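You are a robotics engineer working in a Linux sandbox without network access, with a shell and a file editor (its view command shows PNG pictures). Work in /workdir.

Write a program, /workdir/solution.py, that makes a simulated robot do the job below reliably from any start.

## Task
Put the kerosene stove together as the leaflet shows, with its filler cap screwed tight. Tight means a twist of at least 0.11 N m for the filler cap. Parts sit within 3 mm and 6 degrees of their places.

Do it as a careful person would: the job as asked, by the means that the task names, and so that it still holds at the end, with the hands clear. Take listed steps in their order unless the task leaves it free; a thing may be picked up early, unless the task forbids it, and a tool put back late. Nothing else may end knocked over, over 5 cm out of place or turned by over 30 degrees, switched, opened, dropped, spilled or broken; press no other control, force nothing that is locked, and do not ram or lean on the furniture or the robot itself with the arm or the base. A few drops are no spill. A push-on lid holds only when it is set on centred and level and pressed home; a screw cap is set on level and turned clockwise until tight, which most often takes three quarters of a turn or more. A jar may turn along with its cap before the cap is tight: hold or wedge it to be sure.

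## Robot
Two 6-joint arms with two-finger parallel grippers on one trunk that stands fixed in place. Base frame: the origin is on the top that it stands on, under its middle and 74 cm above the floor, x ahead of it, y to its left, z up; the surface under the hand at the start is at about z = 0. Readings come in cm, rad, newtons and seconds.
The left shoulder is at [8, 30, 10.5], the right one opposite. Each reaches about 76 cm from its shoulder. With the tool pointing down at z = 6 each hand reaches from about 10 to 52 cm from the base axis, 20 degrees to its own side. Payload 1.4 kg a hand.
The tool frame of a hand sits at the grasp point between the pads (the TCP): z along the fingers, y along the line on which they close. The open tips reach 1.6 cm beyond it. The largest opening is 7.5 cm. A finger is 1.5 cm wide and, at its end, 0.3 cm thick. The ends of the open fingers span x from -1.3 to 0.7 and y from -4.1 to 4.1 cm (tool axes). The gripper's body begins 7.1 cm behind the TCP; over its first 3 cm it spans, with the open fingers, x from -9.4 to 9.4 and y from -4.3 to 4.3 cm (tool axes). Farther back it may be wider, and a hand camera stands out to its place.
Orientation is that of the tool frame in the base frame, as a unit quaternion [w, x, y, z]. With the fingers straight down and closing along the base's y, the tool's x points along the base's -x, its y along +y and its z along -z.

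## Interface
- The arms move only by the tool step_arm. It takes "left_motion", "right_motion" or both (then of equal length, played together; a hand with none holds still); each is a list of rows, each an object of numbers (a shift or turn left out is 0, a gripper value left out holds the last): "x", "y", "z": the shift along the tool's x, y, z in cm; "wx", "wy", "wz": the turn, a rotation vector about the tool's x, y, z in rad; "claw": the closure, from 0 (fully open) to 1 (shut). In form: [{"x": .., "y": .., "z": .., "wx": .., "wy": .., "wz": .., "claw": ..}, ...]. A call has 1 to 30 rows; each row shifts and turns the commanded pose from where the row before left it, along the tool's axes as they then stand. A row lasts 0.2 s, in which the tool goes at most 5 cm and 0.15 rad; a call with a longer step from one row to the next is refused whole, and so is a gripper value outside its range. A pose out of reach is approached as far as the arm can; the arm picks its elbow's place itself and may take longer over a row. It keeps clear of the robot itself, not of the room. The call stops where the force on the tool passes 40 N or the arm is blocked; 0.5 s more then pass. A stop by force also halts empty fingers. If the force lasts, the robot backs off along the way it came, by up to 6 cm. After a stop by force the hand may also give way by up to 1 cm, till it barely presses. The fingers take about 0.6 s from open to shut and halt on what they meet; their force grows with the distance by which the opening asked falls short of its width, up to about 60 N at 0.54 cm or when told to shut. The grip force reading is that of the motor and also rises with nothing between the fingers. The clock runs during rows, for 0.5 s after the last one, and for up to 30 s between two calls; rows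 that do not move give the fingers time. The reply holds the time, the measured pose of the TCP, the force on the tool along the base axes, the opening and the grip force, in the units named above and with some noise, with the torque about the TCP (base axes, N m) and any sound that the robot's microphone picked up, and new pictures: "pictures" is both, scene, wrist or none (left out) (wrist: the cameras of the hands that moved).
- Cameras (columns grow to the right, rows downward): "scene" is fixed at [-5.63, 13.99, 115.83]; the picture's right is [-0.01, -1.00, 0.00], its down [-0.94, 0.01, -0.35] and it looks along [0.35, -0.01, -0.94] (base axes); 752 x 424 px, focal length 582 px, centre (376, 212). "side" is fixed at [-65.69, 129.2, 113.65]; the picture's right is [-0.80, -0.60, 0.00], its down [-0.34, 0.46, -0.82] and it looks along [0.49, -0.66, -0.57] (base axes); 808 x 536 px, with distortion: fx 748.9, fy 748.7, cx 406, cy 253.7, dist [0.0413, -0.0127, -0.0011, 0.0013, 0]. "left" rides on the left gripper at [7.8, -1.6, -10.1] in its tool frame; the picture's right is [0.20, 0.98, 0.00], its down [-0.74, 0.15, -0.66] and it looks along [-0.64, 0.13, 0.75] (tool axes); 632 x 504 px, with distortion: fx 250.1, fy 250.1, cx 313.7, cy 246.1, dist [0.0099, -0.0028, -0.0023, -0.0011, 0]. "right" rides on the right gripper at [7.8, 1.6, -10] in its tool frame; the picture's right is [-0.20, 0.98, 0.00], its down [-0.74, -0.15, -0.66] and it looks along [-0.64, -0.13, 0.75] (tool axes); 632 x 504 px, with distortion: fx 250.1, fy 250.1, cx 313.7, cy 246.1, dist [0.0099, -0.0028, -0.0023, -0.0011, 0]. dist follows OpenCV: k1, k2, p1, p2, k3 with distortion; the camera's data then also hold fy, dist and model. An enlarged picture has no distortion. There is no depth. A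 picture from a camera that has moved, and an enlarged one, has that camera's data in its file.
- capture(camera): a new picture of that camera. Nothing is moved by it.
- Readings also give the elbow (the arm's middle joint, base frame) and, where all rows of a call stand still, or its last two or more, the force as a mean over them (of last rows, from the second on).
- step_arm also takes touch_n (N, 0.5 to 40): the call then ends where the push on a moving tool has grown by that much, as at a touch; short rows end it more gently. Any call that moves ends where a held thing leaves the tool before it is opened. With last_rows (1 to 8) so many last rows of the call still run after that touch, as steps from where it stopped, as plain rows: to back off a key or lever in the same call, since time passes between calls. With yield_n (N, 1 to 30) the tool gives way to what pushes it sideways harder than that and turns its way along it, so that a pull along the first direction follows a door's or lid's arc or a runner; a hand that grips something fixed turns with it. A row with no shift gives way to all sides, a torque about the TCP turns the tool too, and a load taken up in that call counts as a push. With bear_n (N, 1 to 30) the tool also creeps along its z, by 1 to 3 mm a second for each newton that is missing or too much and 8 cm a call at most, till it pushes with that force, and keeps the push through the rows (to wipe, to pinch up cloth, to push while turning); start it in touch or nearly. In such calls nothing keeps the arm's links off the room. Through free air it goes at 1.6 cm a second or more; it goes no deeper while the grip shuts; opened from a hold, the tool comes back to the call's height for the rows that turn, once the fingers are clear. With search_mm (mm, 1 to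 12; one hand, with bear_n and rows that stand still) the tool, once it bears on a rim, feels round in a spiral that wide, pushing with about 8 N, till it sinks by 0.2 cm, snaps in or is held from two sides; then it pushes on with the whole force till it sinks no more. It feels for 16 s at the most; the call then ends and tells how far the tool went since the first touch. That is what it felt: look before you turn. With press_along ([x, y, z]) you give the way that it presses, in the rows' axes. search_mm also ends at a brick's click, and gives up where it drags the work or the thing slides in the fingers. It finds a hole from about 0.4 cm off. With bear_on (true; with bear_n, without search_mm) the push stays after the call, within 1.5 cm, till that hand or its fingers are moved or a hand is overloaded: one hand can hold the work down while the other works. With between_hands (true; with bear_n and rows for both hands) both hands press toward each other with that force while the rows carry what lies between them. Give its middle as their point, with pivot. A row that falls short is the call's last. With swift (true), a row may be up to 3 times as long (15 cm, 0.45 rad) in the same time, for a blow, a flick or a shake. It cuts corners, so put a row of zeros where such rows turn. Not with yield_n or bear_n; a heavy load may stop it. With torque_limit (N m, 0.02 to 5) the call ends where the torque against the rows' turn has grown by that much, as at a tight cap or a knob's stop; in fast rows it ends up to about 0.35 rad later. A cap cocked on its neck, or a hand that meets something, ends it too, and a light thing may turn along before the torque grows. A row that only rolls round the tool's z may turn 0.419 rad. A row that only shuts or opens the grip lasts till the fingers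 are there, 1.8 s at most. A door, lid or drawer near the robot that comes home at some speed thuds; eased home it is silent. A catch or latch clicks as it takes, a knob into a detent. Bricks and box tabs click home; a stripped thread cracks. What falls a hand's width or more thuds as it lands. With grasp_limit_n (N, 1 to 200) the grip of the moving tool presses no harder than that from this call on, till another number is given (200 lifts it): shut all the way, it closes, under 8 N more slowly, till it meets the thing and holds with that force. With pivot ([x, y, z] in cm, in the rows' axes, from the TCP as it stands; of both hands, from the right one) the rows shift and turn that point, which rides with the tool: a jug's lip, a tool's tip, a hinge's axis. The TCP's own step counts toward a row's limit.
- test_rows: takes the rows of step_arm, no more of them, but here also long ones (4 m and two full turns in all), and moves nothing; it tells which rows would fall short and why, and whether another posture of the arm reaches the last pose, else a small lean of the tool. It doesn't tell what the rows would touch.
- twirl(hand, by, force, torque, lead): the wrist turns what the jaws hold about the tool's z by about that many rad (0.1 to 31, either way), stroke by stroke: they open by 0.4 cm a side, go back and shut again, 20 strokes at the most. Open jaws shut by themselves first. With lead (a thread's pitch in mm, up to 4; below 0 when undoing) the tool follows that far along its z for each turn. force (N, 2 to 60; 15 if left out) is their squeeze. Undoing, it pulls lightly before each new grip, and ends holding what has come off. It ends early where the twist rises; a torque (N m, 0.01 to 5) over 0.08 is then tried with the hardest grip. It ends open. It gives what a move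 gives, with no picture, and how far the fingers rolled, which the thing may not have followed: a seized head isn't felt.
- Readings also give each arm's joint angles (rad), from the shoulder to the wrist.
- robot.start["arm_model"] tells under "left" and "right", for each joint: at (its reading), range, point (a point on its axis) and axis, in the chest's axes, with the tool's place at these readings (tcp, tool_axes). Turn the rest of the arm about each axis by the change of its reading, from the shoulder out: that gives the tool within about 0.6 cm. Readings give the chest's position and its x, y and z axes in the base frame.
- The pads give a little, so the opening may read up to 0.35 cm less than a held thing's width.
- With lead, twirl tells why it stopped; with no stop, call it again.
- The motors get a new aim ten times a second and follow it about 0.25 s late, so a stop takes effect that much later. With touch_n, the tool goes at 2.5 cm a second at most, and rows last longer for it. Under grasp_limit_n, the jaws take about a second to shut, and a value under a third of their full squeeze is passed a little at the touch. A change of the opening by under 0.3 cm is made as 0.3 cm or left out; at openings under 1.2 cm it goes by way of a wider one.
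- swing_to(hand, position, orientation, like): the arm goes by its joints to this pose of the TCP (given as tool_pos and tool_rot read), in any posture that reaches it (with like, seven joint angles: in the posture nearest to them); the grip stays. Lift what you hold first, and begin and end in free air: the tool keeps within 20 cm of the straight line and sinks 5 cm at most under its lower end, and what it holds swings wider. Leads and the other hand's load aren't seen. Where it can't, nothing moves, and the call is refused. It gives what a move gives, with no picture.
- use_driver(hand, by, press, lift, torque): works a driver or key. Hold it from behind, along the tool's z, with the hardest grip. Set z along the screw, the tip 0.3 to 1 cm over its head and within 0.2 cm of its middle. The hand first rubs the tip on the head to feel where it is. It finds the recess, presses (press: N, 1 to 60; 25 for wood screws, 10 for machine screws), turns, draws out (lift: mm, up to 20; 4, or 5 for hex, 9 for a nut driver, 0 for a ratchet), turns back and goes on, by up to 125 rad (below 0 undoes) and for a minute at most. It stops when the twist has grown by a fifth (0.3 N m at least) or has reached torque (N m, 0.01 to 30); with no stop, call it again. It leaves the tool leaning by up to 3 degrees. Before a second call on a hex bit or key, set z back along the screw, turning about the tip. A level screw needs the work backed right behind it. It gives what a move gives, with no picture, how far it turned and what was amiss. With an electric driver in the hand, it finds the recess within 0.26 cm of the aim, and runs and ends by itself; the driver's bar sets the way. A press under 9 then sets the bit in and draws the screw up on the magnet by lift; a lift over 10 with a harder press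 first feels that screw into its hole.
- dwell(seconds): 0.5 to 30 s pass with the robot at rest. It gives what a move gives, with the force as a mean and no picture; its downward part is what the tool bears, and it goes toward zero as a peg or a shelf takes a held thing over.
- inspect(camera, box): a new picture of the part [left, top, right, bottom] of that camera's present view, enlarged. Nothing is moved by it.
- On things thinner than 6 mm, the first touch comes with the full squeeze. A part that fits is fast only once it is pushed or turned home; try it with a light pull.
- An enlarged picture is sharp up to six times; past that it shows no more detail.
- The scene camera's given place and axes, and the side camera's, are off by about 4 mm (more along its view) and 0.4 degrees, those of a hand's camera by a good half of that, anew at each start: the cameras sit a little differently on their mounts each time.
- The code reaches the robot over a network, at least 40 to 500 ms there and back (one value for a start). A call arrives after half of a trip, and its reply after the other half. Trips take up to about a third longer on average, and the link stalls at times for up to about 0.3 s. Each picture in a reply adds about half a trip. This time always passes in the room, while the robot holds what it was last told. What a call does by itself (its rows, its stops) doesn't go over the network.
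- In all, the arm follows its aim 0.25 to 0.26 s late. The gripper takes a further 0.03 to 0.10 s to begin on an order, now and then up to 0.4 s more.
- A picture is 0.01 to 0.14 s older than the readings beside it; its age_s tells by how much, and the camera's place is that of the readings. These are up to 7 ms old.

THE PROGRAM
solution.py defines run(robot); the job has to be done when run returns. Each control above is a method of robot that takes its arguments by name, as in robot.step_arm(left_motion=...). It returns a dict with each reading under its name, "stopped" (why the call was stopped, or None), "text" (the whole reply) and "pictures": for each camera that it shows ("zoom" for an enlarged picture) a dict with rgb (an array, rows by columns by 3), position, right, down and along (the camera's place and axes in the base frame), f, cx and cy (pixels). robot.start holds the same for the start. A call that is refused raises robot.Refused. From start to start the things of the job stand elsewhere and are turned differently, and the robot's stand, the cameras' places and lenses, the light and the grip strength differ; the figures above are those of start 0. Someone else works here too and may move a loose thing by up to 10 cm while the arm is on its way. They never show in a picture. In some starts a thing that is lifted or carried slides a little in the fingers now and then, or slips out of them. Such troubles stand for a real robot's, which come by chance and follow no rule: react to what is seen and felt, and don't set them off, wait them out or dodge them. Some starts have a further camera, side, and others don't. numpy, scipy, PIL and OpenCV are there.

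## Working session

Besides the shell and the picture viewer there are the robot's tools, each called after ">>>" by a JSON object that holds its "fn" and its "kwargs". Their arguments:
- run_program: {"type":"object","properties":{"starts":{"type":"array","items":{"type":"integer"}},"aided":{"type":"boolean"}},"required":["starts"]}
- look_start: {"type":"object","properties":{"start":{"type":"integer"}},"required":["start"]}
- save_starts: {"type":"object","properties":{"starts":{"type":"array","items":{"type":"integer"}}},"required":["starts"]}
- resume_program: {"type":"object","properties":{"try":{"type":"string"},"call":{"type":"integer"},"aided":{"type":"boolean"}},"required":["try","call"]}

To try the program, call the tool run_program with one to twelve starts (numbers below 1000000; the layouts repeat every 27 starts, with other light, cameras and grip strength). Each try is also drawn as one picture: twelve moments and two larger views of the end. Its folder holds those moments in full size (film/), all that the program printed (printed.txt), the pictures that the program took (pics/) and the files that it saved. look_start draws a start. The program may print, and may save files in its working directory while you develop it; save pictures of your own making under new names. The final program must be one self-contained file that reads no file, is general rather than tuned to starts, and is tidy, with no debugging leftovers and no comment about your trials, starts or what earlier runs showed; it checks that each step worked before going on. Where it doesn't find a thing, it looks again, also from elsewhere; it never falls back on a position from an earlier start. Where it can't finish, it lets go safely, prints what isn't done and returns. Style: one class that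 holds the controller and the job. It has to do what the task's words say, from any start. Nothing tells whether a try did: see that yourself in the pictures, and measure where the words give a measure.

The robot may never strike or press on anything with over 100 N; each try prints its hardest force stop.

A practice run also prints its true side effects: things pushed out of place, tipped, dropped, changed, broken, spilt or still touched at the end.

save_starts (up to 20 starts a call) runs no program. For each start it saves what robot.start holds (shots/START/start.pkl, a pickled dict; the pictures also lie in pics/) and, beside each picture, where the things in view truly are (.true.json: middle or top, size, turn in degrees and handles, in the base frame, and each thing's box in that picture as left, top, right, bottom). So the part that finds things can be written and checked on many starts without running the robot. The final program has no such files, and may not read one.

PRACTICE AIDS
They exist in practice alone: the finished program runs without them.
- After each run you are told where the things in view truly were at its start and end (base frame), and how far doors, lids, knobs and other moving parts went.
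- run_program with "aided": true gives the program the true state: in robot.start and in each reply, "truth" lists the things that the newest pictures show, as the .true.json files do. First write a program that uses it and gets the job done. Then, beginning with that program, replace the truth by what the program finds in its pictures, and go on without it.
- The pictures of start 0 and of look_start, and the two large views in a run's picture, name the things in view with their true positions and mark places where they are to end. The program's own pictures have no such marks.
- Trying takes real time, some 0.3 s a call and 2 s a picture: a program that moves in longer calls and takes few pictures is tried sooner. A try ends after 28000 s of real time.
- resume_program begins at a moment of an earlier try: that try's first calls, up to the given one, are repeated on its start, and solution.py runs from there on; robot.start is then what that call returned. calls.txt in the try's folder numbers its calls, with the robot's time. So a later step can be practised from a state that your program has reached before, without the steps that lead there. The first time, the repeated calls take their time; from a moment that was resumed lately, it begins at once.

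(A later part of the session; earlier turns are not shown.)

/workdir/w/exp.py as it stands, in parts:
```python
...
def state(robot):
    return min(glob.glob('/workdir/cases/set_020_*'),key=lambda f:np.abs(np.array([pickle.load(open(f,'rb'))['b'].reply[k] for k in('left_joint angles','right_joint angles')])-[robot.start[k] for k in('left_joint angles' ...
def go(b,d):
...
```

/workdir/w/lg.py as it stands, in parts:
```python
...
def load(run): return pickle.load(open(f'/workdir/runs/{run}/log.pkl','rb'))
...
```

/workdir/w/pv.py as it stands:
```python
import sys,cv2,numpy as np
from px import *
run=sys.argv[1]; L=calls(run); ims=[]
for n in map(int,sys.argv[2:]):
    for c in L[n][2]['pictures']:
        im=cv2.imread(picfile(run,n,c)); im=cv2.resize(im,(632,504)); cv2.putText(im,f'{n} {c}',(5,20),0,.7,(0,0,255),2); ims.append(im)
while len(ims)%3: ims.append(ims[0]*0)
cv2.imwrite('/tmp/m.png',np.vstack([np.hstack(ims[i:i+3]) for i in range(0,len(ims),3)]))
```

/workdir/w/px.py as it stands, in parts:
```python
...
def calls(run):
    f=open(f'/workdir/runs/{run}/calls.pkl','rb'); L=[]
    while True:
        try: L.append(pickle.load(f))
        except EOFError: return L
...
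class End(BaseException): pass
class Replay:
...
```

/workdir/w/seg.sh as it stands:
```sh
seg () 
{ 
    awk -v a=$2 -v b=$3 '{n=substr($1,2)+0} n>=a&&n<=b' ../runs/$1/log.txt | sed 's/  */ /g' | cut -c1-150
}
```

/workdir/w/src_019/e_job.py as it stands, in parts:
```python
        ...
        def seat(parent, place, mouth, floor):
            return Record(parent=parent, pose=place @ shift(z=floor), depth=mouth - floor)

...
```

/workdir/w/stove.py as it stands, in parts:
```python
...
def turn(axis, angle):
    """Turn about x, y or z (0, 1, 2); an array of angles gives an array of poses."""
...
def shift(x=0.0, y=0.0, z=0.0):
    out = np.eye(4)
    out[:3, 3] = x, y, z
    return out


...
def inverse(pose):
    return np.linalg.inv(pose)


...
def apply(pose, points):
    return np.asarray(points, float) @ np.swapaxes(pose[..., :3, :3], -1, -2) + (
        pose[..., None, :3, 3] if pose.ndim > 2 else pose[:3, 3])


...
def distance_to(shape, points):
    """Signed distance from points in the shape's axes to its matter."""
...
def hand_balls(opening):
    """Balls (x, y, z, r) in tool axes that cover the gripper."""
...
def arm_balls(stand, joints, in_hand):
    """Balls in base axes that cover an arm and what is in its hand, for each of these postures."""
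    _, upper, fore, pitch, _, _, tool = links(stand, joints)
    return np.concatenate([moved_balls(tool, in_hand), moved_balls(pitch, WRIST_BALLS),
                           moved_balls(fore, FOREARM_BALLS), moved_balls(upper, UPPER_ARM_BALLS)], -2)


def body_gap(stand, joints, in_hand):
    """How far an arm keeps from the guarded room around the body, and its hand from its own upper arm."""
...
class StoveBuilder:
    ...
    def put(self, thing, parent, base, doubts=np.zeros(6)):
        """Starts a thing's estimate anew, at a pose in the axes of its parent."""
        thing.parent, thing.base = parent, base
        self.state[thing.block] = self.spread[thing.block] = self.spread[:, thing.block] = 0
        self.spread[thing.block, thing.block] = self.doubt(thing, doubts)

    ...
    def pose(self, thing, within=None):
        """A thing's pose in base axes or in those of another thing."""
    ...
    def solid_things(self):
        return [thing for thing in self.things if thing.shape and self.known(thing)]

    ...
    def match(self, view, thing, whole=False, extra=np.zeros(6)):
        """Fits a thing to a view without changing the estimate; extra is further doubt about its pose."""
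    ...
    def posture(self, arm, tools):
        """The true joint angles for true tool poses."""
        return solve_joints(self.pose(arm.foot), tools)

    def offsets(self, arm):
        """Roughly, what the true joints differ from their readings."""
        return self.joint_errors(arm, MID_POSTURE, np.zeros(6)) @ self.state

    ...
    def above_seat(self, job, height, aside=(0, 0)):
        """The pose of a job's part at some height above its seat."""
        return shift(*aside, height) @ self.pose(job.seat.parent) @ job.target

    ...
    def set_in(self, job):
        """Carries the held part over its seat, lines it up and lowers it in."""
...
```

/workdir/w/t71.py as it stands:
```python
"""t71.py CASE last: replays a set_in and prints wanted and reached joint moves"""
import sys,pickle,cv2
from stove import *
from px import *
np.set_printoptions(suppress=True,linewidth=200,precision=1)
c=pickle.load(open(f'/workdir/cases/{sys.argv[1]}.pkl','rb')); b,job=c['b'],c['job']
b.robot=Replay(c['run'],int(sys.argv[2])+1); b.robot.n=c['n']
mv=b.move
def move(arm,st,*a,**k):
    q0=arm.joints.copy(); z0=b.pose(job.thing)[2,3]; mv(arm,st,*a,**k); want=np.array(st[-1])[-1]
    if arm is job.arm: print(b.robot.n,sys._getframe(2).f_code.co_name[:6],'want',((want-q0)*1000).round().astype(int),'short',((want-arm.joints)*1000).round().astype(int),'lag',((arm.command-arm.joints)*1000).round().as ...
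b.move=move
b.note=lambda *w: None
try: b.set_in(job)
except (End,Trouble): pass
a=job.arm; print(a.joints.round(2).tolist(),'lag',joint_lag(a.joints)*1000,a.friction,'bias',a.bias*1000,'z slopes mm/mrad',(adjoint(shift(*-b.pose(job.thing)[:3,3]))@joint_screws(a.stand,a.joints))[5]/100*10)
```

```bash
cd /workdir/w; grep -v "see \| miss " ../runs/023_start7/log.txt | sed 's/  */ /g' | cut -c1-120 | grep -v down; grep -v "see \| miss " ../runs/022_start2/log.txt | sed 's/  */ /g' | cut -c1-120 | head -32; python3 - <<'E'
from px import *
print([(i,list(x[2]['pictures'])) for i,x in enumerate(calls('022_start2')) if x[2]['pictures']])
E
```

```text
[6] WATCH [-14.41 -16.33 11.41]
[15] dip [ 0.02 0.04 -0.21 -2.28 1.23 -5.3 ] F [-1.8, 2.8, 1.8]
[16] WRIGGLE [-0.39 -0.2 -0.19 2.48 -5.23 13.49] F [2.7, -3.2, -1.3]
IN 0 625.9
[25] WATCH [-18.42 -8.11 18.21]
[32] dip [-0.1 -0.04 -0.02 -0.77 -0.04 -4.31] F [-2.2, 4.6, 1.5]
[33] WRIGGLE [-0.51 -0.25 0.02 2.35 -5.42 12.38] F [2.8, -4.6, -2.6]
IN 1 655.9
[42] WATCH [-17.51 -10.72 14.69]
[49] dip [-0.02 -0.03 0.01 -1.25 2.61 -6.51] F [-3.0, 4.2, 0.3]
[50] WRIGGLE [-0.39 -0.26 0.04 2.04 -4.97 10.05] F [4.0, -4.7, -1.1]
IN 2 687.5
[56] seated [-0.24 0.03 0. 0.44 0.2 0.01] felt -0.15 True
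cpu 6.709226996
[7] WATCH [-11.03 20.25 13.13]
[13] dip [-0.13 0.08 -0.24 -3.34 -0.36 -6.5 ] F [-1.0, 0.2, 2.9]
[14] WRIGGLE [ 0.01 -0.04 -0.36 1.53 0.16 0. ] F [2.0, 2.7, -1.1]
[15] dip [-0.15 -0.07 -0.37 1.02 -0.31 0.32] F [0.4, 2.7, -0.5]
[16] down [-0.05 -0.16 -0.64 0.76 -0.29 -0.3 ] F [-2.7, 1.8, 0.0]
[17] down [-0.33 0.11 -0.55 -2.8 -3.88 -8.2 ] F [-1.8, 0.0, 4.4]
[18] WRIGGLE [-0.42 0.12 -0.51 -0.27 -1.93 -8.57] F [1.6, 1.4, 5.5]
[19] down [-0.49 0.16 -0.58 -2.52 -3.52 -8.6 ] F [-2.1, -2.5, 3.3]
[24] dip [-0.14 -0.06 -0.89 -2.24 -1.55 -6.41] F [-1.9, 1.8, 3.5]
[25] WRIGGLE [-0.15 0.04 -0.93 -1.19 -0.58 -6.35] F [1.7, 2.2, 3.6]
[26] dip [-0.49 0.01 -0.92 -1.26 -3.28 -5.58] F [0.5, 0.8, 2.0]
[30] WATCH [-12.98 19.6 13.53]
[39] dip [ 0.03 -0.03 -1.25 -0.07 -0.66 -0.66] F [-0.6, 0.3, 1.0]
[40] down [ 0.02 0. -1.3 -0.38 -0.67 -0.61] F [1.1, -1.0, 1.7]
[41] down [-0.15 0.1 -1.33 -1.83 -2.12 -9.15] F [-1.6, 1.2, 5.2]
[42] WRIGGLE [-0.09 0.13 -1.38 0.25 -1.09 -8.88] F [1.4, 1.2, 2.9]
[43] down [-0.33 0.15 -1.35 -1.55 -2.9 -9.04] F [-1.8, 0.8, 5.5]
[49] dip [-0.18 0.06 -1.23 -1.2 -1.05 -6.79] F [-0.6, 0.3, 5.2]
[50] WRIGGLE [-0.21 0.11 -1.26 -0.4 -0.85 -6.87] F [1.3, -0.6, 3.1]
[51] dip [-0.51 0.21 -1.19 -2.01 -1.95 -7.16] F [-0.6, 2.2, 3.8]
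[55] WATCH [-11.88 21.69 10.89]
[66] dip [ 0.16 0.08 -1.41 -2.25 3.35 -3.51] F [-1.7, 3.0, 2.6]
[67] down [ -0.22 0.36 -1.04 -4.74 1.52 -12.01] F [-1.4, -0.6, 6.8]
[69] WRIGGLE [ -0.01 0.72 -0.93 -4.01 4.62 -12.04] F [-0.5, 1.2, 6.7]
[70] down [ -0.39 0.33 -1.03 -4.46 2.1 -12.2 ] F [-3.6, 2.7, 4.6]
[79] dip [-0.06 -0. -1.57 -3.09 -0.69 -5.27] F [-2.2, 2.1, 2.9]
[81] WRIGGLE [-0.08 0.12 -1.54 -2.59 -1.13 -5.28] F [0.2, -0.5, 4.0]
[82] dip [-0.38 0.13 -1.44 -4.15 -1.66 -5.4 ] F [-3.4, 1.5, 4.7]
[91] dip [-0.11 0.24 -1.3 -2.35 0.27 -5.43] F [-1.4, 1.4, 2.8]
[93] WRIGGLE [-0.03 0.53 -1.22 -2.85 0.75 -5.45] F [-0.7, 2.3, 4.4]
[94] dip [-0.46 0.36 -1.01 -2.51 0.07 -5.98] F [-1.6, 5.3, 3.5]
[103] dip [-0.17 0.16 -1.39 -3.62 -0.41 -6.17] F [-1.6, 2.3, 4.1]
[(3, ['right']), (5, ['zoom']), (8, ['zoom']), (9, ['zoom']), (21, ['zoom']), (28, ['zoom']), (31, ['zoom']), (32, ['zoom']), (45, ['zoom']), (53, ['zoom']), (56, ['zoom']), (57, ['zoom']), (72, ['zoom']), (84, ['zoom']), (96, ['zoom'])]
```

View /workdir/runs/022_start2/film.png

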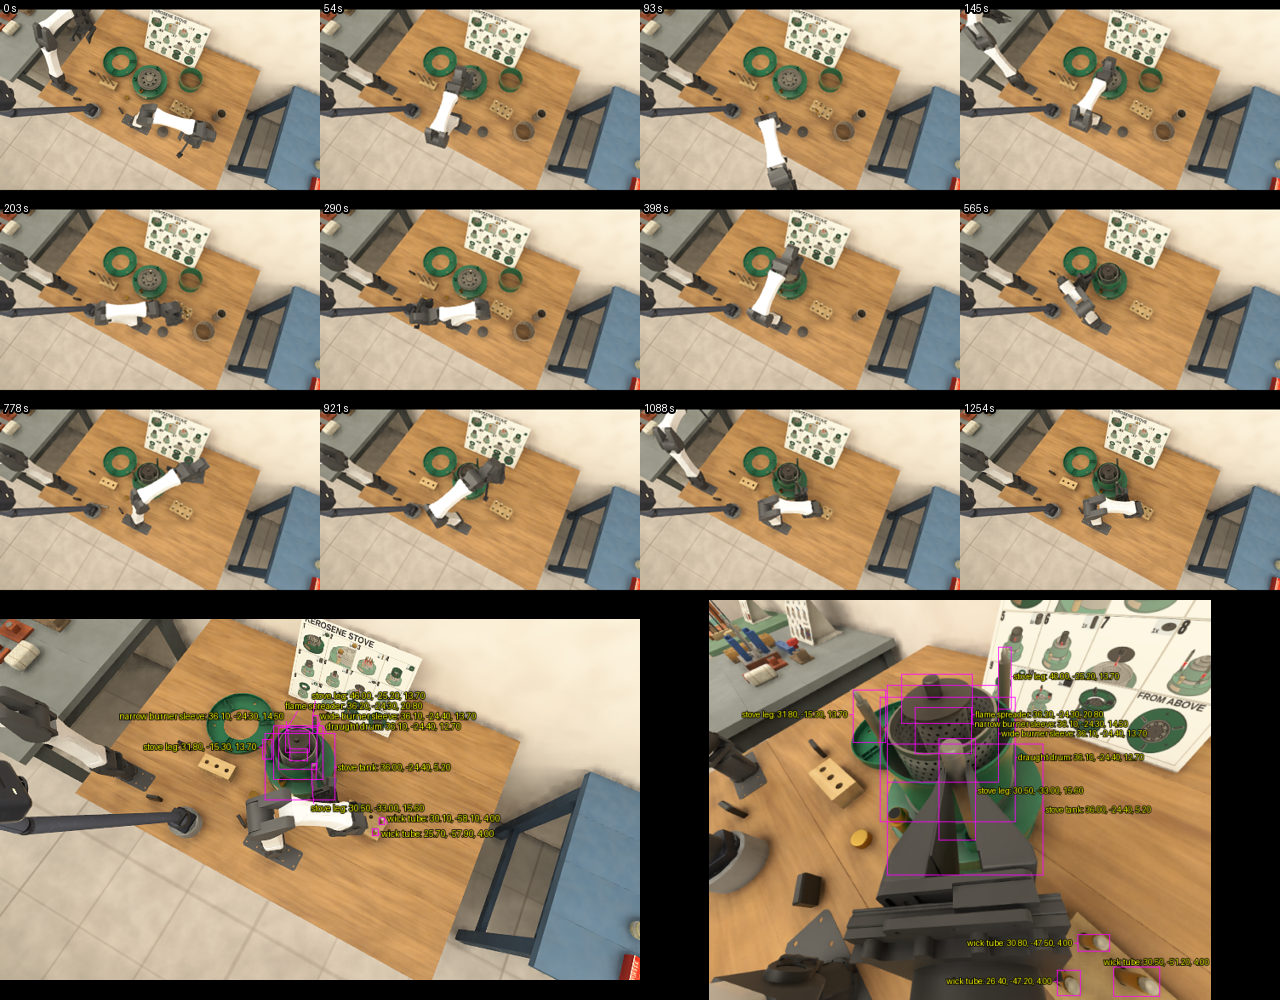

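```bash
cd /workdir/w; sed -n '/^def hand_balls/,/^def camera_pose/p' src/a_base.py; grep -n -A12 "^GRIPPER_BALLS\|^HAND_BALLS\|^FINGER_BALLS" src/a_base.py | head -30; cat > t73.py <<'E'
import sys,pickle
from stove import *
np.set_printoptions(suppress=True,linewidth=200,precision=2)
c=pickle.load(open(f'/workdir/cases/{sys.argv[1]}.pkl','rb')); b,job=c['b'],c['job']; a=job.arm
print('cost',job.cost,job.grip.tilt,job.grip.pose[:3,3])
for h in (0,1.4,3):
    tool=b.above_seat(job,h)@b.pose(a.hand,job.thing); q=b.posture(a,tool); balls=arm_balls(b.pose(a.foot),q,hand_balls(1.4))
    print(h,q,'body',body_gap(a.stand,q[None]-b.offsets(a),hand_balls(1.4)),'table',(balls[:,2]-balls[:,3]).min())
    for t in b.solid_things():
        if t is not job.thing and t.kind!='arm':
            d=distance_to(t.shape,apply(inverse(b.pose(t)),balls[:,:3]))-balls[:,3]
            if d.min()<2: print('  ',t.kind,d.min().round(2),apply(inverse(tool),balls[d.argmin(),:3]),balls[d.argmin(),3])
E
python3 t73.py set_020_start2_511
```

```text
def hand_balls(opening):
    """Balls (x, y, z, r) in tool axes that cover the gripper."""
    balls = [(x, y, -7.9, 2.2) for x in (-7.8, -4.4, -1.0) for y in (-2.7, 0, 2.7)]
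    balls += [(-4.4, 0, z, 3.1) for z in (-11.5, -15, -18.5)] + [(x, 0, -12, 1.4) for x in (0, 2, 4, 6)]
    balls += [(8.5, y, -10.9, 2.0) for y in (-1.7, 1.7)]
    for z, back, thick in FINGER_SECTIONS:
        r = thick / 2
        for x in np.linspace(back + r, 0.8 - r, int((0.8 - back - thick) / max(0.45, 1.4 * r)) + 2):
            balls += [(x, side * (opening / 2 + r), z, r) for side in (-1, 1)]
    return np.array(balls)


def fingers_pass(shape, pose, tools, opening):
    """Whether the fingers get past a shape at a pose on their way straight down to each tool pose."""
    on_the_way = np.array([inverse(pose) @ shift(z=height) @ tools for height in (0.4, 0.8, 1.3, 2.0, 3.0, 4.5)])
    balls = moved_balls(on_the_way, hand_balls(opening))
    return (distance_to(shape, balls[..., :3].reshape(-1, 3)).reshape(balls.shape[:-1]) - balls[..., 3]).min((0, 2)) > 0.2


def shape_balls(shape, spacing=1.5):
    """Balls that cover the walls of a shape."""
    def levels(low, high):
        return np.linspace(low, high, int((high - low) / spacing) + 2)

    points = [apply(pose, list(product(*(levels(-h, h) for h in half)))) for pose, half in shape.boxes]
    for x, y, inner, outer, z0, z1 in shape.solids:
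        for radius, z in product(levels(inner, outer) if outer - inner > 2 else [outer], levels(z0, z1)):
            angles = np.linspace(0, 2 * np.pi, int(2 * np.pi * radius / spacing) + 2)[1:]
            points.append(np.c_[(*polar(radius, angles), 0 * angles)] + (x, y, z))
    points = np.vstack(points)
    return np.c_[points, np.full(len(points), 0.2)]


def moved_balls(pose, balls):
    centres = apply(pose, balls[:, :3])
    return np.concatenate([centres, np.broadcast_to(balls[:, 3:], centres.shape[:-1] + (1,))], -1)


def arm_balls(stand, joints, in_hand):
    """Balls in base axes that cover an arm and what is in its hand, for each of these postures."""
    _, upper, fore, pitch, _, _, tool = links(stand, joints)
    return np.concatenate([moved_balls(tool, in_hand), moved_balls(pitch, WRIST_BALLS),
                           moved_balls(fore, FOREARM_BALLS), moved_balls(upper, UPPER_ARM_BALLS)], -2)


def body_gap(stand, joints, in_hand):
    """How far an arm keeps from the guarded room around the body, and its hand from its own upper arm."""
    _, upper, *_, tool = links(stand, joints)
    balls = arm_balls(stand, joints, in_hand[:HAND_BALLS])[..., :-len(UPPER_ARM_BALLS), :]
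    gaps = distance_to(GUARDED, balls[..., :3].reshape(-1, 3)).reshape(balls.shape[:-1]) - balls[..., 3]
    near, axis = apply(inverse(upper) @ tool, in_hand[:, :3]), np.array([-3.6, 0, 25.5])
    along = np.clip(near @ axis / (axis @ axis), 0, 1)[..., None] * axis
    return np.minimum(gaps.min(-1), (length(near - along) - in_hand[:, 3] - 4.45).min(-1))


FINGER_SECTIONS = ((1.45, -0.55, 0.3), (1.0, -0.95, 0.4), (0.45, -1.45, 0.5), (-0.2, -2.1, 0.58), (-0.95, -2.75, 0.68),
                   (-1.8, -3.5, 0.9), (-2.8, -4.5, 1.25), (-4.0, -5.7, 1.7), (-5.3, -8.0, 2.2), (-6.8, -9.7, 2.5))
WRIST_BALLS = np.array([(0, 0, 0, 3.5), (-4.5, 0, 3, 3), (-3.5, 0, WRIST, 3.3), (-7, 0, WRIST, 3.5)])
FOREARM_BALLS = np.array([(-0.08 * (FOREARM - z), 0, z, 4.2) for z in (0, 5, 10, 15, 20)])
UPPER_ARM_BALLS = np.array([(0, 0, z, 3.5) for z in (14, 18, 22)])
HAND_BALLS = len(hand_balls(0))


# ---------------------------------------------------------------- pictures

def camera_pose(picture):
505:HAND_BALLS = len(hand_balls(0))
506-
507-
508-# ---------------------------------------------------------------- pictures
509-
510-def camera_pose(picture):
511-    u, _, v = np.linalg.svd(np.c_[picture["right"], picture["down"], picture["along"]])
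512-    pose = shift(*picture["position"])
513-    pose[:3, :3] = u @ v
514-    return pose
515-
516-
517-def make_view(picture, camera):
cost 14.430921110260336 -1.25 [ 1.11  0.   12.17]
0 [-0.96 -0.21  2.43  1.17 -1.24  1.32] body [8.47] table 10.986502934675446
1.4 [-0.96 -0.23  2.39  1.24 -1.24  1.32] body [8.82] table 12.386502934675452
3 [-0.96 -0.26  2.34  1.31 -1.24  1.32] body [9.34] table 13.986502934675446
```

```bash
cd /workdir/w; python3 pv.py 022_start2 3 8 9; tail -5 ../runs/022_start2/log.txt; . ./seg.sh; seg 020_start2 490 511 | grep "rod\|===\|DROP"; sed -n '/def metal_view/,$p' src/b_est.py
```

```text
    ~~~~~~~~^^^^^
  File "/workdir/w/stove.py", line 1983, in set_in
    raise Trouble(f"the {thing.kind} does not go in")
stove.Trouble: the leg does not go in
cpu 8.554271948
[494] rod leg [ 5.85 -1.92 0.7 ] [ 0.23 -0.97 0. ] [0.52]
[498] rod leg [ 5.81 -2.02 0.94] [ 0.24 -0.97 0.03] [0.52 0.36]
[500] rod leg [ 5.8 -1.98 0.7 ] [ 0.24 -0.97 0. ] [0.51 0.33 0.49]
[500] ===== leg right 14.43 tilt -1.25 w 1.4 t 985.9 
[502] see rod [ 0. -0. 0. -0.01 -0.03 0. ] [0.51 0.33 0.49 0.33]
    def metal_view(self, view):
        """A view to keep, which shows the hues of steel and brass and leaves out the grey things that are known."""
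        camera = self.pose(view.camera)
        greys = [apply(inverse(camera) @ self.pose(thing), piece) for thing in self.solid_things()
                 if thing not in (self.tank, self.plate, self.wick_rack, self.leg_rack) for piece in thing.shape.pieces]
        kept = Record(**vars(view))
        kept.camera = Record(**{**vars(self.trunk), "base": camera})
        kept.blocked = view.blocked | silhouette(view, greys)
        bare = np.insert(MAP_PLACES[self.free_room() > 1][::41], 2, 0, 1)
        wood = project(view, apply(inverse(camera), bare[~self.hidden(view, bare)]))
        kept.rgb = metal_hues(view.rgb, np.vstack([view.centre, wood[in_picture(kept, wood)]]))
        return kept

    def rod_evidence(self, view, kind, middles, axes):
        """How strongly a metal view speaks for (up to 1) or against rods with these middles and axes."""
        heights, radii, hues = RODS[kind].T
        camera = self.pose(view.camera)
        rays = unit(camera[:3, 3] - middles)
        across = np.cross(axes, rays)
        marks = middles[:, None] + (heights - SHAPES[kind].height / 2)[:, None] * axes[:, None]
        aside = np.c_[0 * radii, radii * 0.55, radii * -0.55, radii + 0.3, -radii - 0.3]
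        pixels = project(view, apply(inverse(camera), marks[:, :, None] + aside[..., None] * unit(across)[:, None, None]))
        found = pick_pixels(view.rgb, pixels.reshape(len(axes), -1, 2)).reshape(pixels.shape)
        found = np.where(hues[:, None], found[..., 1], found[..., 0])
        shown = in_picture(view, pixels[:, :, 0])
        shown[shown] = ~self.hidden(view, (marks + 0.5 * rays[:, None])[shown])
        scores = found[..., :3].mean(-1) * (1.7 - found[..., 3:].max(-1)) - 0.7
        return (scores * shown).mean(1) * length(across)

    def rod_unrest(self, kind, middles, axes):
        """How far the two halves of rods with these middles and axes are from resting on something."""
        points = middles[:, None, None] + np.linspace(-0.48, 0.48, 20).reshape(2, 10, 1) * SHAPES[kind].height * axes[:, None, None]
        gaps = self.clearance(np.insert(points, 3, SHAPES[kind].radius, -1), [arm.body for arm in self.arms], 0.0)
        return np.minimum(abs(gaps), 1.5).sum(1)

    def rod_guesses(self, view, kind):
        """Middles and axes of rods that would lie over the slim patches of their hue in a metal view."""
        camera, radius, count = self.pose(view.camera), SHAPES[kind].radius, 4000
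        hues, seen = map(to_map, from_above(view, camera, radius))
        hue = hues[..., int(RODS[kind][0, 2])]
        slim = cv2.blur(cv2.morphologyEx(hue, cv2.MORPH_TOPHAT, np.ones((11, 11), np.uint8)), (3, 3)) * seen * self.table
        odds = slim.ravel().astype(float) ** 4 + 1e-9
        middles = np.insert(self.random.choice(MAP_PLACES.reshape(-1, 2), count, p=odds / odds.sum()), 2, radius, 1)
        rises = self.random.exponential(3.0, count) * (self.random.random(count) < 0.6)
        middles += (camera[:3, 3] - middles) * rises[:, None] / camera[2, 3]
        pitches = self.random.normal(0, 2 * rises / SHAPES[kind].height)
        return middles, np.c_[(*polar(np.cos(pitches), self.random.uniform(0, 2 * np.pi, count)), np.sin(pitches))]

    def fit_rod(self, thing, middles, axes):
        """Improves guesses at a fallen rod by all the views of it; gives the best pose and each view's evidence for it."""
        half, radius, eye = thing.shape.height / 2, thing.shape.radius, self.pose(thing.views[0].camera)[:3, 3]
        for jitter in np.geomspace(0.8, 0.06, 10):
            evidence = np.array([self.rod_evidence(view, thing.kind, middles, axes) for view in thing.views])
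            costs = 0.07 * self.rod_unrest(thing.kind, middles, axes) + 0.003 * length(middles - thing.last) - evidence.sum(0)
            best = np.repeat(costs.argsort()[:25], 30)
            ends = middles[best[0]] + np.outer((-half, half), axes[best[0]])
            steps = self.random.normal(0, jitter, (2, len(best), 4)) * (np.arange(len(best))[:, None] % 30) / 30
            steps = steps[..., :3] + 3 * steps[..., 3:] * unit(eye - middles[best])
            middles, axes = middles[best] + steps[0], unit(axes[best] + steps[1] / half)
            axes[2::3] *= -1
        ends[ends[:, 2] < radius + 0.45, 2] = radius
        return rod_pose(*ends), evidence[:, best[0]]

    def find_rod(self, view, thing):
        """Seeks a rod in this view and the earlier ones; it counts as found once views from several sides agree."""
        seats, middle = self.free_seats(thing), (0, 0, thing.shape.height / 2)
        holes = {hole: self.pose(hole.parent) @ hole.pose for hole in seats + self.free_holes(thing)}
        thing.views = thing.views[-3:] + [self.metal_view(view)]
        guesses = [self.rod_guesses(one, thing.kind) for one in thing.views]
        guesses += [(apply(pose, middle), pose[:3, 2]) for pose in holes.values()]
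        pose, evidence = self.fit_rod(thing, *map(np.vstack, zip(*guesses)))
        thing.lead = apply(pose, middle) if evidence.sum() > 0.3 else None
        self.note("  rod", thing.kind, apply(pose, middle), pose[:3, 2], evidence)
        if len(evidence) < 3 or np.sum(evidence > 0.2) < 2 or evidence.sum() < 0.7:
            return False
        self.put(thing, None, pose, FALLEN)
        for hole, place in holes.items():
            if lean(pose) < 0.2 and length(apply(pose, middle) - apply(place, middle)) < 0.9:
                self.put(thing, hole.parent, hole.pose, ASKEW[1] / 2)
                thing.seat = hole if hole in seats else None
        return True

    def see_rod(self, view, thing):
        """Adds a view of a lying rod to the earlier ones; tells whether it bears them out."""
        before, thing.base = self.pose(thing), None
        thing.views = thing.views[-3:] + [self.metal_view(view)]
        pose, evidence = self.fit_rod(thing, apply(before, [(0, 0, thing.shape.height / 2)]), before[None, :3, 2])
        self.put(thing, None, pose, FALLEN)
        self.note("  see rod", self.miss(thing, before), evidence)
        return evidence[-1] > -0.15 and length(self.miss(thing, before) * (4, 4, 4, 1, 1, 1)) < 2

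    def choose(self, view, thing, places, least):
        """Takes the one of these places (parent, pose, doubts) at which a thing fits the view best, if well enough."""
        best = Record(merit=-1.0)
        for place in places:
            self.put(thing, *place)
            fit = self.match(view, thing, whole=True)
            fit.place, fit.merit = place, fit.share * min(1, fit.shown * (1.3 if place[2] is FALLEN else 2.5))
            if thing.last.any() and fit.merit > 0.45: self.note("   cand", (self.pose(thing) @ shift(z=thing.shape.height / 2))[:3, 3], self.pose(thing)[:3, 2], float(fit.merit))
            best = max(best, fit, key=lambda one: one.merit)
            if place[2] is ON_TABLE and (best.merit > 0.75 or (best.merit > 0.6 and best.merit > 2 * fit.merit)):
                break
        self.note("  choose", thing.kind, best.merit)
        if best.merit <= least:
            thing.parent = thing.base = None
            return False
        self.put(thing, *best.place)
        self.accept(view, thing, best)
        return True

    def find(self, view, thing):
        """Seeks a thing in a view: in a seat that it was over, fallen over or standing on the table."""
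        if thing.kind in RODS:
            return self.find_rod(view, thing)
        seats = [seat for seat in self.free_seats(thing) if thing is not self.cap
                 and length((self.pose(seat.parent) @ seat.pose)[:2, 3] - thing.last[:2]) < 2]
        places = [(seat.parent, seat.pose, ASKEW[1]) for seat in seats if view.camera is not self.scene or thing.shape.radius > 2.5]
        if thing.kind in LYING and thing.last.any():
            places += [(None, pose, FALLEN) for pose in self.lying(view, thing)]
        places += [(None, pose, ON_TABLE) for pose in self.standing(view, thing)]
        found = self.choose(view, thing, places, 0.33 if thing.shape.radius > 5 else 0.5)
        thing.seat = next((seat for seat in seats if thing.base is seat.pose and self.sits(thing, seat.pose)), None)
        return found

    def is_lying(self, thing):
        return thing.kind in LYING and thing.parent is None and self.pose(thing)[2, 2] < 0.5

    def sits(self, thing, place):
        """Whether a thing is upright and at a place given in its parent's axes."""
        astray = to_step(inverse(place) @ self.pose(thing, thing.parent))
        return length(astray[:2]) < 0.09 and length(astray[3:]) < 0.4

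    def free_seats(self, thing):
        """The empty seats of the leaflet's step that a thing belongs to."""
        return [seat for parts, seats in self.steps for seat in seats
                if thing in parts and self.known(seat.parent) and all(part.seat is not seat for part in parts)]

    def free_holes(self, thing):
        """The empty holes of the rack that a thing belongs in."""
        racks = (self.wicks, self.wick_rack, WICK_RACK_HOLES), (self.legs, self.leg_rack, LEG_RACK_HOLES)
        return [make_seat(rack, shift(*hole), rack.shape.height, RACK_FLOOR)
                for parts, rack, holes in racks for hole in holes if thing in parts and self.known(rack)
                and all(length(self.pose(part, rack)[:2, 3] - hole) > 1 for part in self.family(rack)[1:])]
```

View /tmp/m.png

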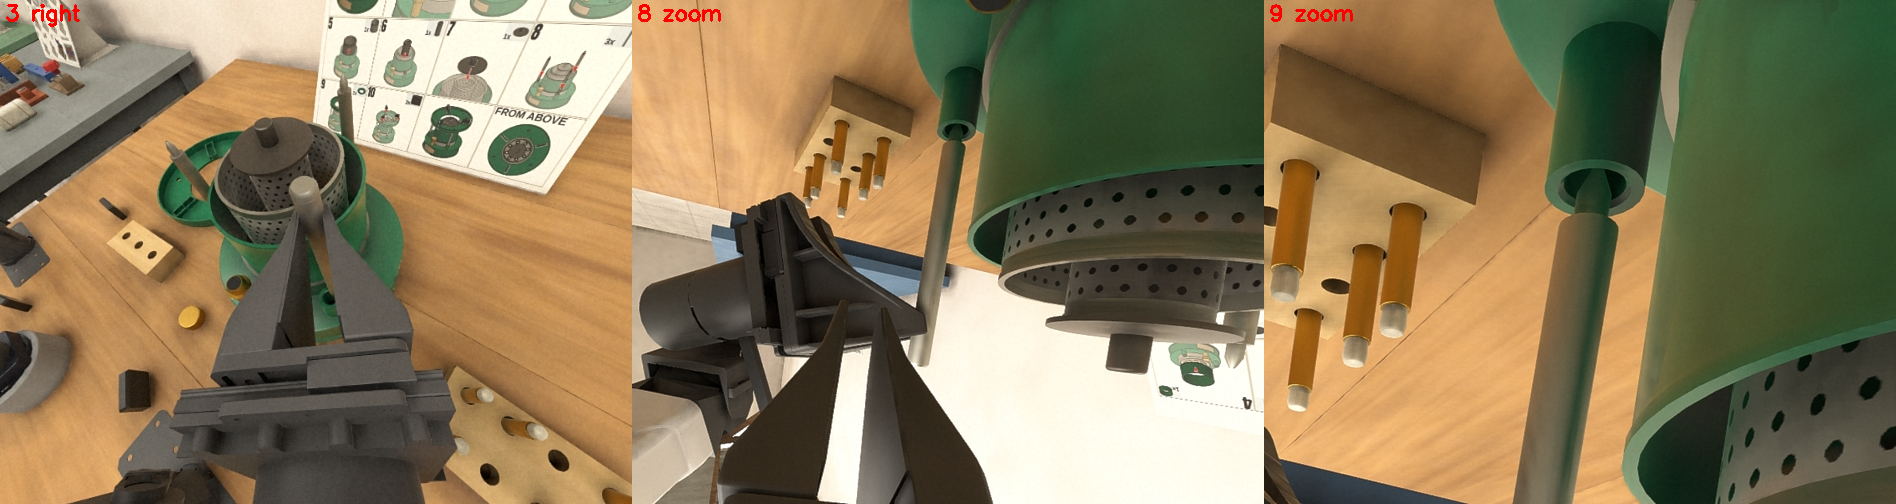

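```bash
cd /workdir/w; cat > t74.py <<'E'
import sys,pickle,glob
from stove import *
from px import *
np.set_printoptions(suppress=True,linewidth=200,precision=2)
for f in sorted(glob.glob('/workdir/cases/set_020_*')):
    c=pickle.load(open(f,'rb')); b,job=c['b'],c['job']; t=job.thing
    if t.kind!='leg': continue
    b.robot=Replay(c['run']); b.robot.n=c['n']; b.note=lambda *w:None; out=[]
    see=b.see
    def see2(view,thing,*a,**k):
        if thing is t:
            st,sp,base=b.state.copy(),b.spread.copy(),t.base; P=b.pose(t,t.parent); r=[]
            for pose in (P,P@shift(z=t.shape.height)@turn(0,np.pi)):
                b.put(t,t.parent,pose,(0.015,0.03,0.015,0.25,0.03,0.25)); m=b.match(view,t); r+=[m.share]
            b.state,b.spread,t.base=st,sp,base; out.append(('o' if view.camera is job.arm.camera else 'W')+'%.2f/%.2f'%tuple(r))
        return see(view,thing,*a,**k)
    b.see=see2
    def lower(*a): raise End()
    b.lower=lower
    try: b.set_in(job)
    except (End,Trouble): pass
    print(f[-15:-4],job.grip.tilt,job.grip.pose[2,3].round(1),job.seat.parent and job.seat.parent.kind,*out)
E
python3 t74.py
```

```text
_start0_294 2.15 7.2 None o0.56/0.44 o0.58/0.50
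_start0_323 -0.8 6.1 tank o0.89/0.60 o0.90/0.78 W0.58/0.67 W0.61/0.49
_start0_452 1.85 4.7 None o0.57/0.39 o0.60/0.37
_start0_478 1.55 5.2 tank o0.70/0.47 o0.68/0.35 W0.67/0.50 W0.75/0.37
_start0_567 1.55 5.5 tank o0.79/0.46 o0.73/0.39 W0.70/0.63 W0.77/0.52
start13_356 1.55 8.2 tank o0.82/0.77 o0.79/0.46 W1.00/0.81 W0.92/0.73
start13_429 1.55 8.2 tank o0.78/0.50 o0.66/0.41 W0.72/0.60 W0.70/0.54
start13_486 -0.8 6.1 tank o0.93/0.57 o0.93/0.62 W0.78/0.61 W0.74/0.64
start17_123 1.2 12.2 tank o0.95/0.95 o0.97/1.00 W0.72/0.66 W0.75/0.64
_start2_300 -1.25 8.7 tank o0.89/0.74 o0.93/0.96 W0.85/0.62 W0.74/0.58
_start2_357 1.55 5.2 tank o0.75/0.42 o0.58/0.41 W0.96/0.69 W0.80/0.56
_start2_511 -1.25 12.2 tank o0.63/0.88 o0.55/0.62 W0.82/0.88 W1.00/0.95
_start2_599 -1.25 11.3 tank o0.39/0.64 o0.57/0.70 W0.73/0.67 W0.88/0.73
_start2_679 -1.25 11.2 None o0.62/0.44 o0.59/0.90
_start2_746 -1.25 11.1 None o0.25/0.59 o0.46/0.38
_start2_770 1.05 5.9 tank o0.82/0.60 o0.77/0.53 W0.64/0.59 W0.78/0.50
_start7_258 -1.0 6.0 tank o0.92/0.67 o1.00/0.94 W0.84/0.74 W0.82/0.61
_start7_349 2.15 10.7 None o0.98/0.80 o0.89/0.76
_start7_372 1.55 8.2 tank o0.68/0.67 o0.67/0.65 W0.74/0.71 W0.69/0.78
_start7_449 1.55 8.1 tank o0.63/0.44 o0.73/0.20 W1.00/1.00 W0.94/0.87
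_start7_513 1.85 7.7 tank o0.70/0.51 o0.68/0.52 W0.57/0.42 W0.55/0.42
```

```bash
cd /workdir/w; . ./seg.sh; seg 020_start17 300 375 | grep -v "check\| miss" | head -60
```

```text
[300] lifted 1.5 2.35 1.15
[301] DROP support [34.81 57.13 4.23]
[302] TROUBLE the held thing left the tool
[316] cand [37.2 57. 0.56] [0.74 0.68 0. ] 0.79
[316] cand [37.2 57. 0.56] [-0.74 -0.68 0. ] 0.77
[316] choose support 0.79
[316] find support [ 0.74 1.79 1.73 35.72 55.44 0.57]
[316] ===== support left 26.67 tilt 1.85 w 4.3 t 580.5 RELAY [30. -7.125]
[318] see cap True share 0.89 shown 1.00 sur 4 rank 0 [-0. 0.04 0.03 -2.08 -0.39 0.85]
[318] see support True share 0.61 shown 1.00 sur 2 rank 0 [ 0. -0.02 0.03 -0.23 0.63 -1. ]
[320] width 4.31 50.4 astray [ 0.01 -0.01 -0.01 0.14 -0.14 -0.15]
[321] lifted 1.5 2.92 4.31
[324] see support True share 0.75 shown 0.68 sur 8 rank 0 [-0.81 0.01 -0.01 -0.07 -2.76 -0.01]
[326] see support True share 0.74 shown 0.76 sur 2 rank 0 [-0.1 -0.01 -0.01 -0.13 -0.36 -0.14]
[330] dip [-0.01 -0.04 -0.06 0.74 -0.11 -0.3 ] F [-0.3, 2.3, 2.8]
[333] see wick rack True share 0.74 shown 0.77 sur 18 rank 0 [ 0.05 0.03 0.03 -3.51 2.3 -0.34]
[333] see support True share 0.63 shown 1.00 sur 1 rank 0 [-0. 0.05 0.01 0.61 0.3 -2.02]
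[333] seated [-0. 0.05 0. 0.52 0.06 -1.88] felt 0.3 True
[333] ===== support right 15.51 tilt 0.85 w 4.3 t 624.9 RELAY [12. -0.]
[339] see support True share 0.81 shown 1.00 sur 1 rank 0 [-0.02 -0.02 -0.01 -0.19 -0.24 0.76]
[347] width 4.31 51.1 astray [-0.13 -0.03 0.04 -3.45 1.16 2.7 ]
[348] lifted 1.5 1.47 4.31
[351] see support True share 0.75 shown 0.72 sur 1 rank 0 [ 0.04 0. 0.01 0.05 2.42 -0.16]
[353] see support True share 0.84 shown 0.74 sur 1 rank 0 [ 0.03 -0.01 -0.01 -0.02 0.57 -0.01]
[359] dip [ 0.02 -0.03 -0.11 0.95 -1.23 0.12] F [-2.6, -3.4, 3.0]
[362] see support True share 0.80 shown 1.00 sur 2 rank 0 [ 0.01 -0.01 0.21 0.45 -3.36 0.44]
[362] see support True share 0.81 shown 1.00 sur 1 rank 0 [ 0.01 -0.02 0.09 0.08 0.04 0.02]
[362] seated [ 0.01 -0.01 0.31 0.16 -3.04 0.04] felt -0.12 True
[362] ===== support right 5.81 tilt 0.85 w 4.3 t 687.4 
[366] see support True share 0.77 shown 1.00 sur 3 rank 0 [-0. 0.04 0.02 -1.87 0.28 0.82]
[366] see support True share 0.77 shown 1.00 sur 0 rank 0 [ 0.01 -0.01 0.01 -0. 0.08 0.05]
[370] width 4.34 51.0 astray [-0.11 -0.06 0.02 0.46 0.36 -0.36]
[371] lifted 1.5 1.9 4.34
[373] see plate True share 0.78 shown 0.56 sur 2 rank 0 [-0.02 -0.01 0.03 1.62 -0.27 -0.44]
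[373] see narrow sleeve True share 0.72 shown 0.72 sur 2 rank 0 [-0. -0.01 -0. -0.39 0.21 -0.19]
[373] see support True share 0.85 shown 0.73 sur 1 rank 0 [ 0.13 -0.02 -0.01 0.12 1.04 0.09]
[375] see plate True share 0.73 shown 0.44 sur 2 rank 0 [-0.04 0.01 -0.02 -0.65 -0.22 1.28]
[375] see narrow sleeve True share 0.87 shown 0.29 sur 2 rank 0 [-0.01 -0.01 -0. -0.29 0.11 0. ]
[375] see support True share 0.73 shown 0.76 sur 2 rank 0 [ 0.04 -0. -0.02 0.01 0.77 -0.02]
```

```bash
cd /workdir/w; . ./seg.sh; seg 020_start17 376 440 | grep -v "check\| miss\|see" | head -30; cat > t75.py <<'E'
import sys,pickle,glob
from stove import *
from px import *
np.set_printoptions(suppress=True,linewidth=200,precision=2)
c=pickle.load(open('/workdir/cases/set_020_start17_371.pkl','rb')); b,job=c['b'],c['job']
b.robot=Replay(c['run']); b.robot.n=c['n']; b.note=lambda *w:None
g=b.gaps
def gaps(arm,p,h,i):
    r=g(arm,p,h,i)
    if sys._getframe(1).f_code.co_name=='viewpoint': print(len(p),np.percentile(r,[0,50,100]))
    return r
b.gaps=gaps
try: b.set_in(job)
except (End,Trouble) as e: print(e)
print(b.pose(b.tank)[:3,3],b.above_seat(job,0)[:3,3])
E
python3 t75.py
```

```text
[382] dip [-0.13 0.08 -0.01 -1.03 -3.21 -6.81] F [2.0, 3.6, 3.5]
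[386] dip [-0.06 0. -0.06 0.72 -1.59 -7.09] F [1.3, 3.6, 1.7]
[388] TROUBLE the left hand finds no place to look from
[401] ===== support right 4.99 tilt 0.85 w 4.3 t 734.8 
[406] dip [-0.04 0.05 -0.03 0.56 -0.72 -7.35] F [1.6, 3.1, 2.0]
[415] dip [-0.25 0.1 0.01 -2.23 -7.63 -7.05] F [0.7, 0.1, 3.2]
[417] TROUBLE the left hand finds no place to look from
[430] ===== support right 11.64 tilt 0.85 w 4.3 t 773.1 RELAY [12. -0.]
[438] dip [-0.01 -0.13 0.02 0.94 0.07 0.3 ] F [-2.0, -3.5, 4.2]
(384, 'step_arm')
[32.09 16.57 -0.  ] [22.8  16.49 20.02]
```

```bash
cd /workdir/w; sed -i 's/^print(b.pose(b.tank).*/try: b.watch(job)\nexcept (End,Trouble) as e: print(e)/' t75.py; python3 t75.py; python3 t71.py set_020_start17_371 382 | sed 's/  */ /g' | cut -c1-200; python3 t73.py set_020_start17_371; python3 pv.py 020_start17 373 375 384
```

```text
(384, 'step_arm')
78 [-6.58 -4.13  0.06]
the left hand finds no place to look from
372 set_in want [ 70 296 -1191 99 524 1277] short [ 0 -5 -3 3 1 8] lag [ -4 10 -18 -3 8 9] h 25.4 [-5.6, -8.0, -8.2]
374 set_in want [ 7 -76 214 -155 -7 10] short [ 1 2 9 -7 0 1] lag [ 4 -22 15 -33 -12 8] h 8.6 [3.1, 6.2, 4.5]
376 settle want [ 0 0 14 -14 -2 0] short [ 0 0 4 -5 1 -5] lag [ 3 -22 16 -36 -13 3] h 5.0 [2.9, 4.8, 2.7]
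377 settle want [ 0 0 4 -6 0 -9] short [ -2 7 -11 8 2 -4] lag [ 2 -15 3 -25 -10 -10] h 4.4 [3.3, 6.2, 3.3]
378 settle want [ 0 0 0 -2 10 0] short [ 0 2 -3 5 -4 5] lag [ 2 -13 0 -23 4 -5] h 4.5 [3.8, 7.1, 4.1]
379 settle want [ 0 0 0 3 -6 8] short [ 2 2 -2 -2 8 -2] lag [ 3 -12 -2 -7 -7 3] h 4.5 [0.4, 0.8, -0.5]
380 settle want [ 0 0 0 -5 10 0] short [-2 -2 0 2 -7 -2] lag [ 2 -13 -2 -27 2 2] h 4.3 [0.1, 1.0, -1.2]
381 settle want [ 0 0 0 4 -9 -5] short [ 0 2 0 -1 2 4] lag [ 2 -12 -2 -7 -11 -6] h 4.5 [3.0, 3.5, 1.7]
382 sinks_ want [ 0 0 44 -29 0 0] short [ 0 5 7 14 2 0] lag [ 1 -6 14 -14 -9 -6] h -0.8 [2.0, 3.6, 3.5]
[1.15, 0.34, 1.13, 0.8, -0.33, -0.34] lag [ 5.2 13.9 9.5 9.5 6. 6.5] [0.7 1.2 1.2 1.2 1.5 1. ] bias [-0.3 -0.3 2.3 -3.1 -0.5 -0.2] z slopes mm/mrad [ 0. -4.8 -3.9 -1.5 -0.2 -0. ]
cost 5.8079424043466865 0.85 [-0.53  0.    3.58]
0 [ 1.14  0.35  1.13  0.87 -0.34 -0.3 ] body [18.45] table 19.81445804191956
   plate 1.23 [0.65 0.85 1.45] 0.15
1.4 [ 1.14  0.38  1.03  0.94 -0.34 -0.3 ] body [18.33] table 19.688050967909913
3 [ 1.14  0.42  0.91  1.03 -0.34 -0.3 ] body [18.15] table 19.477693085140196
```

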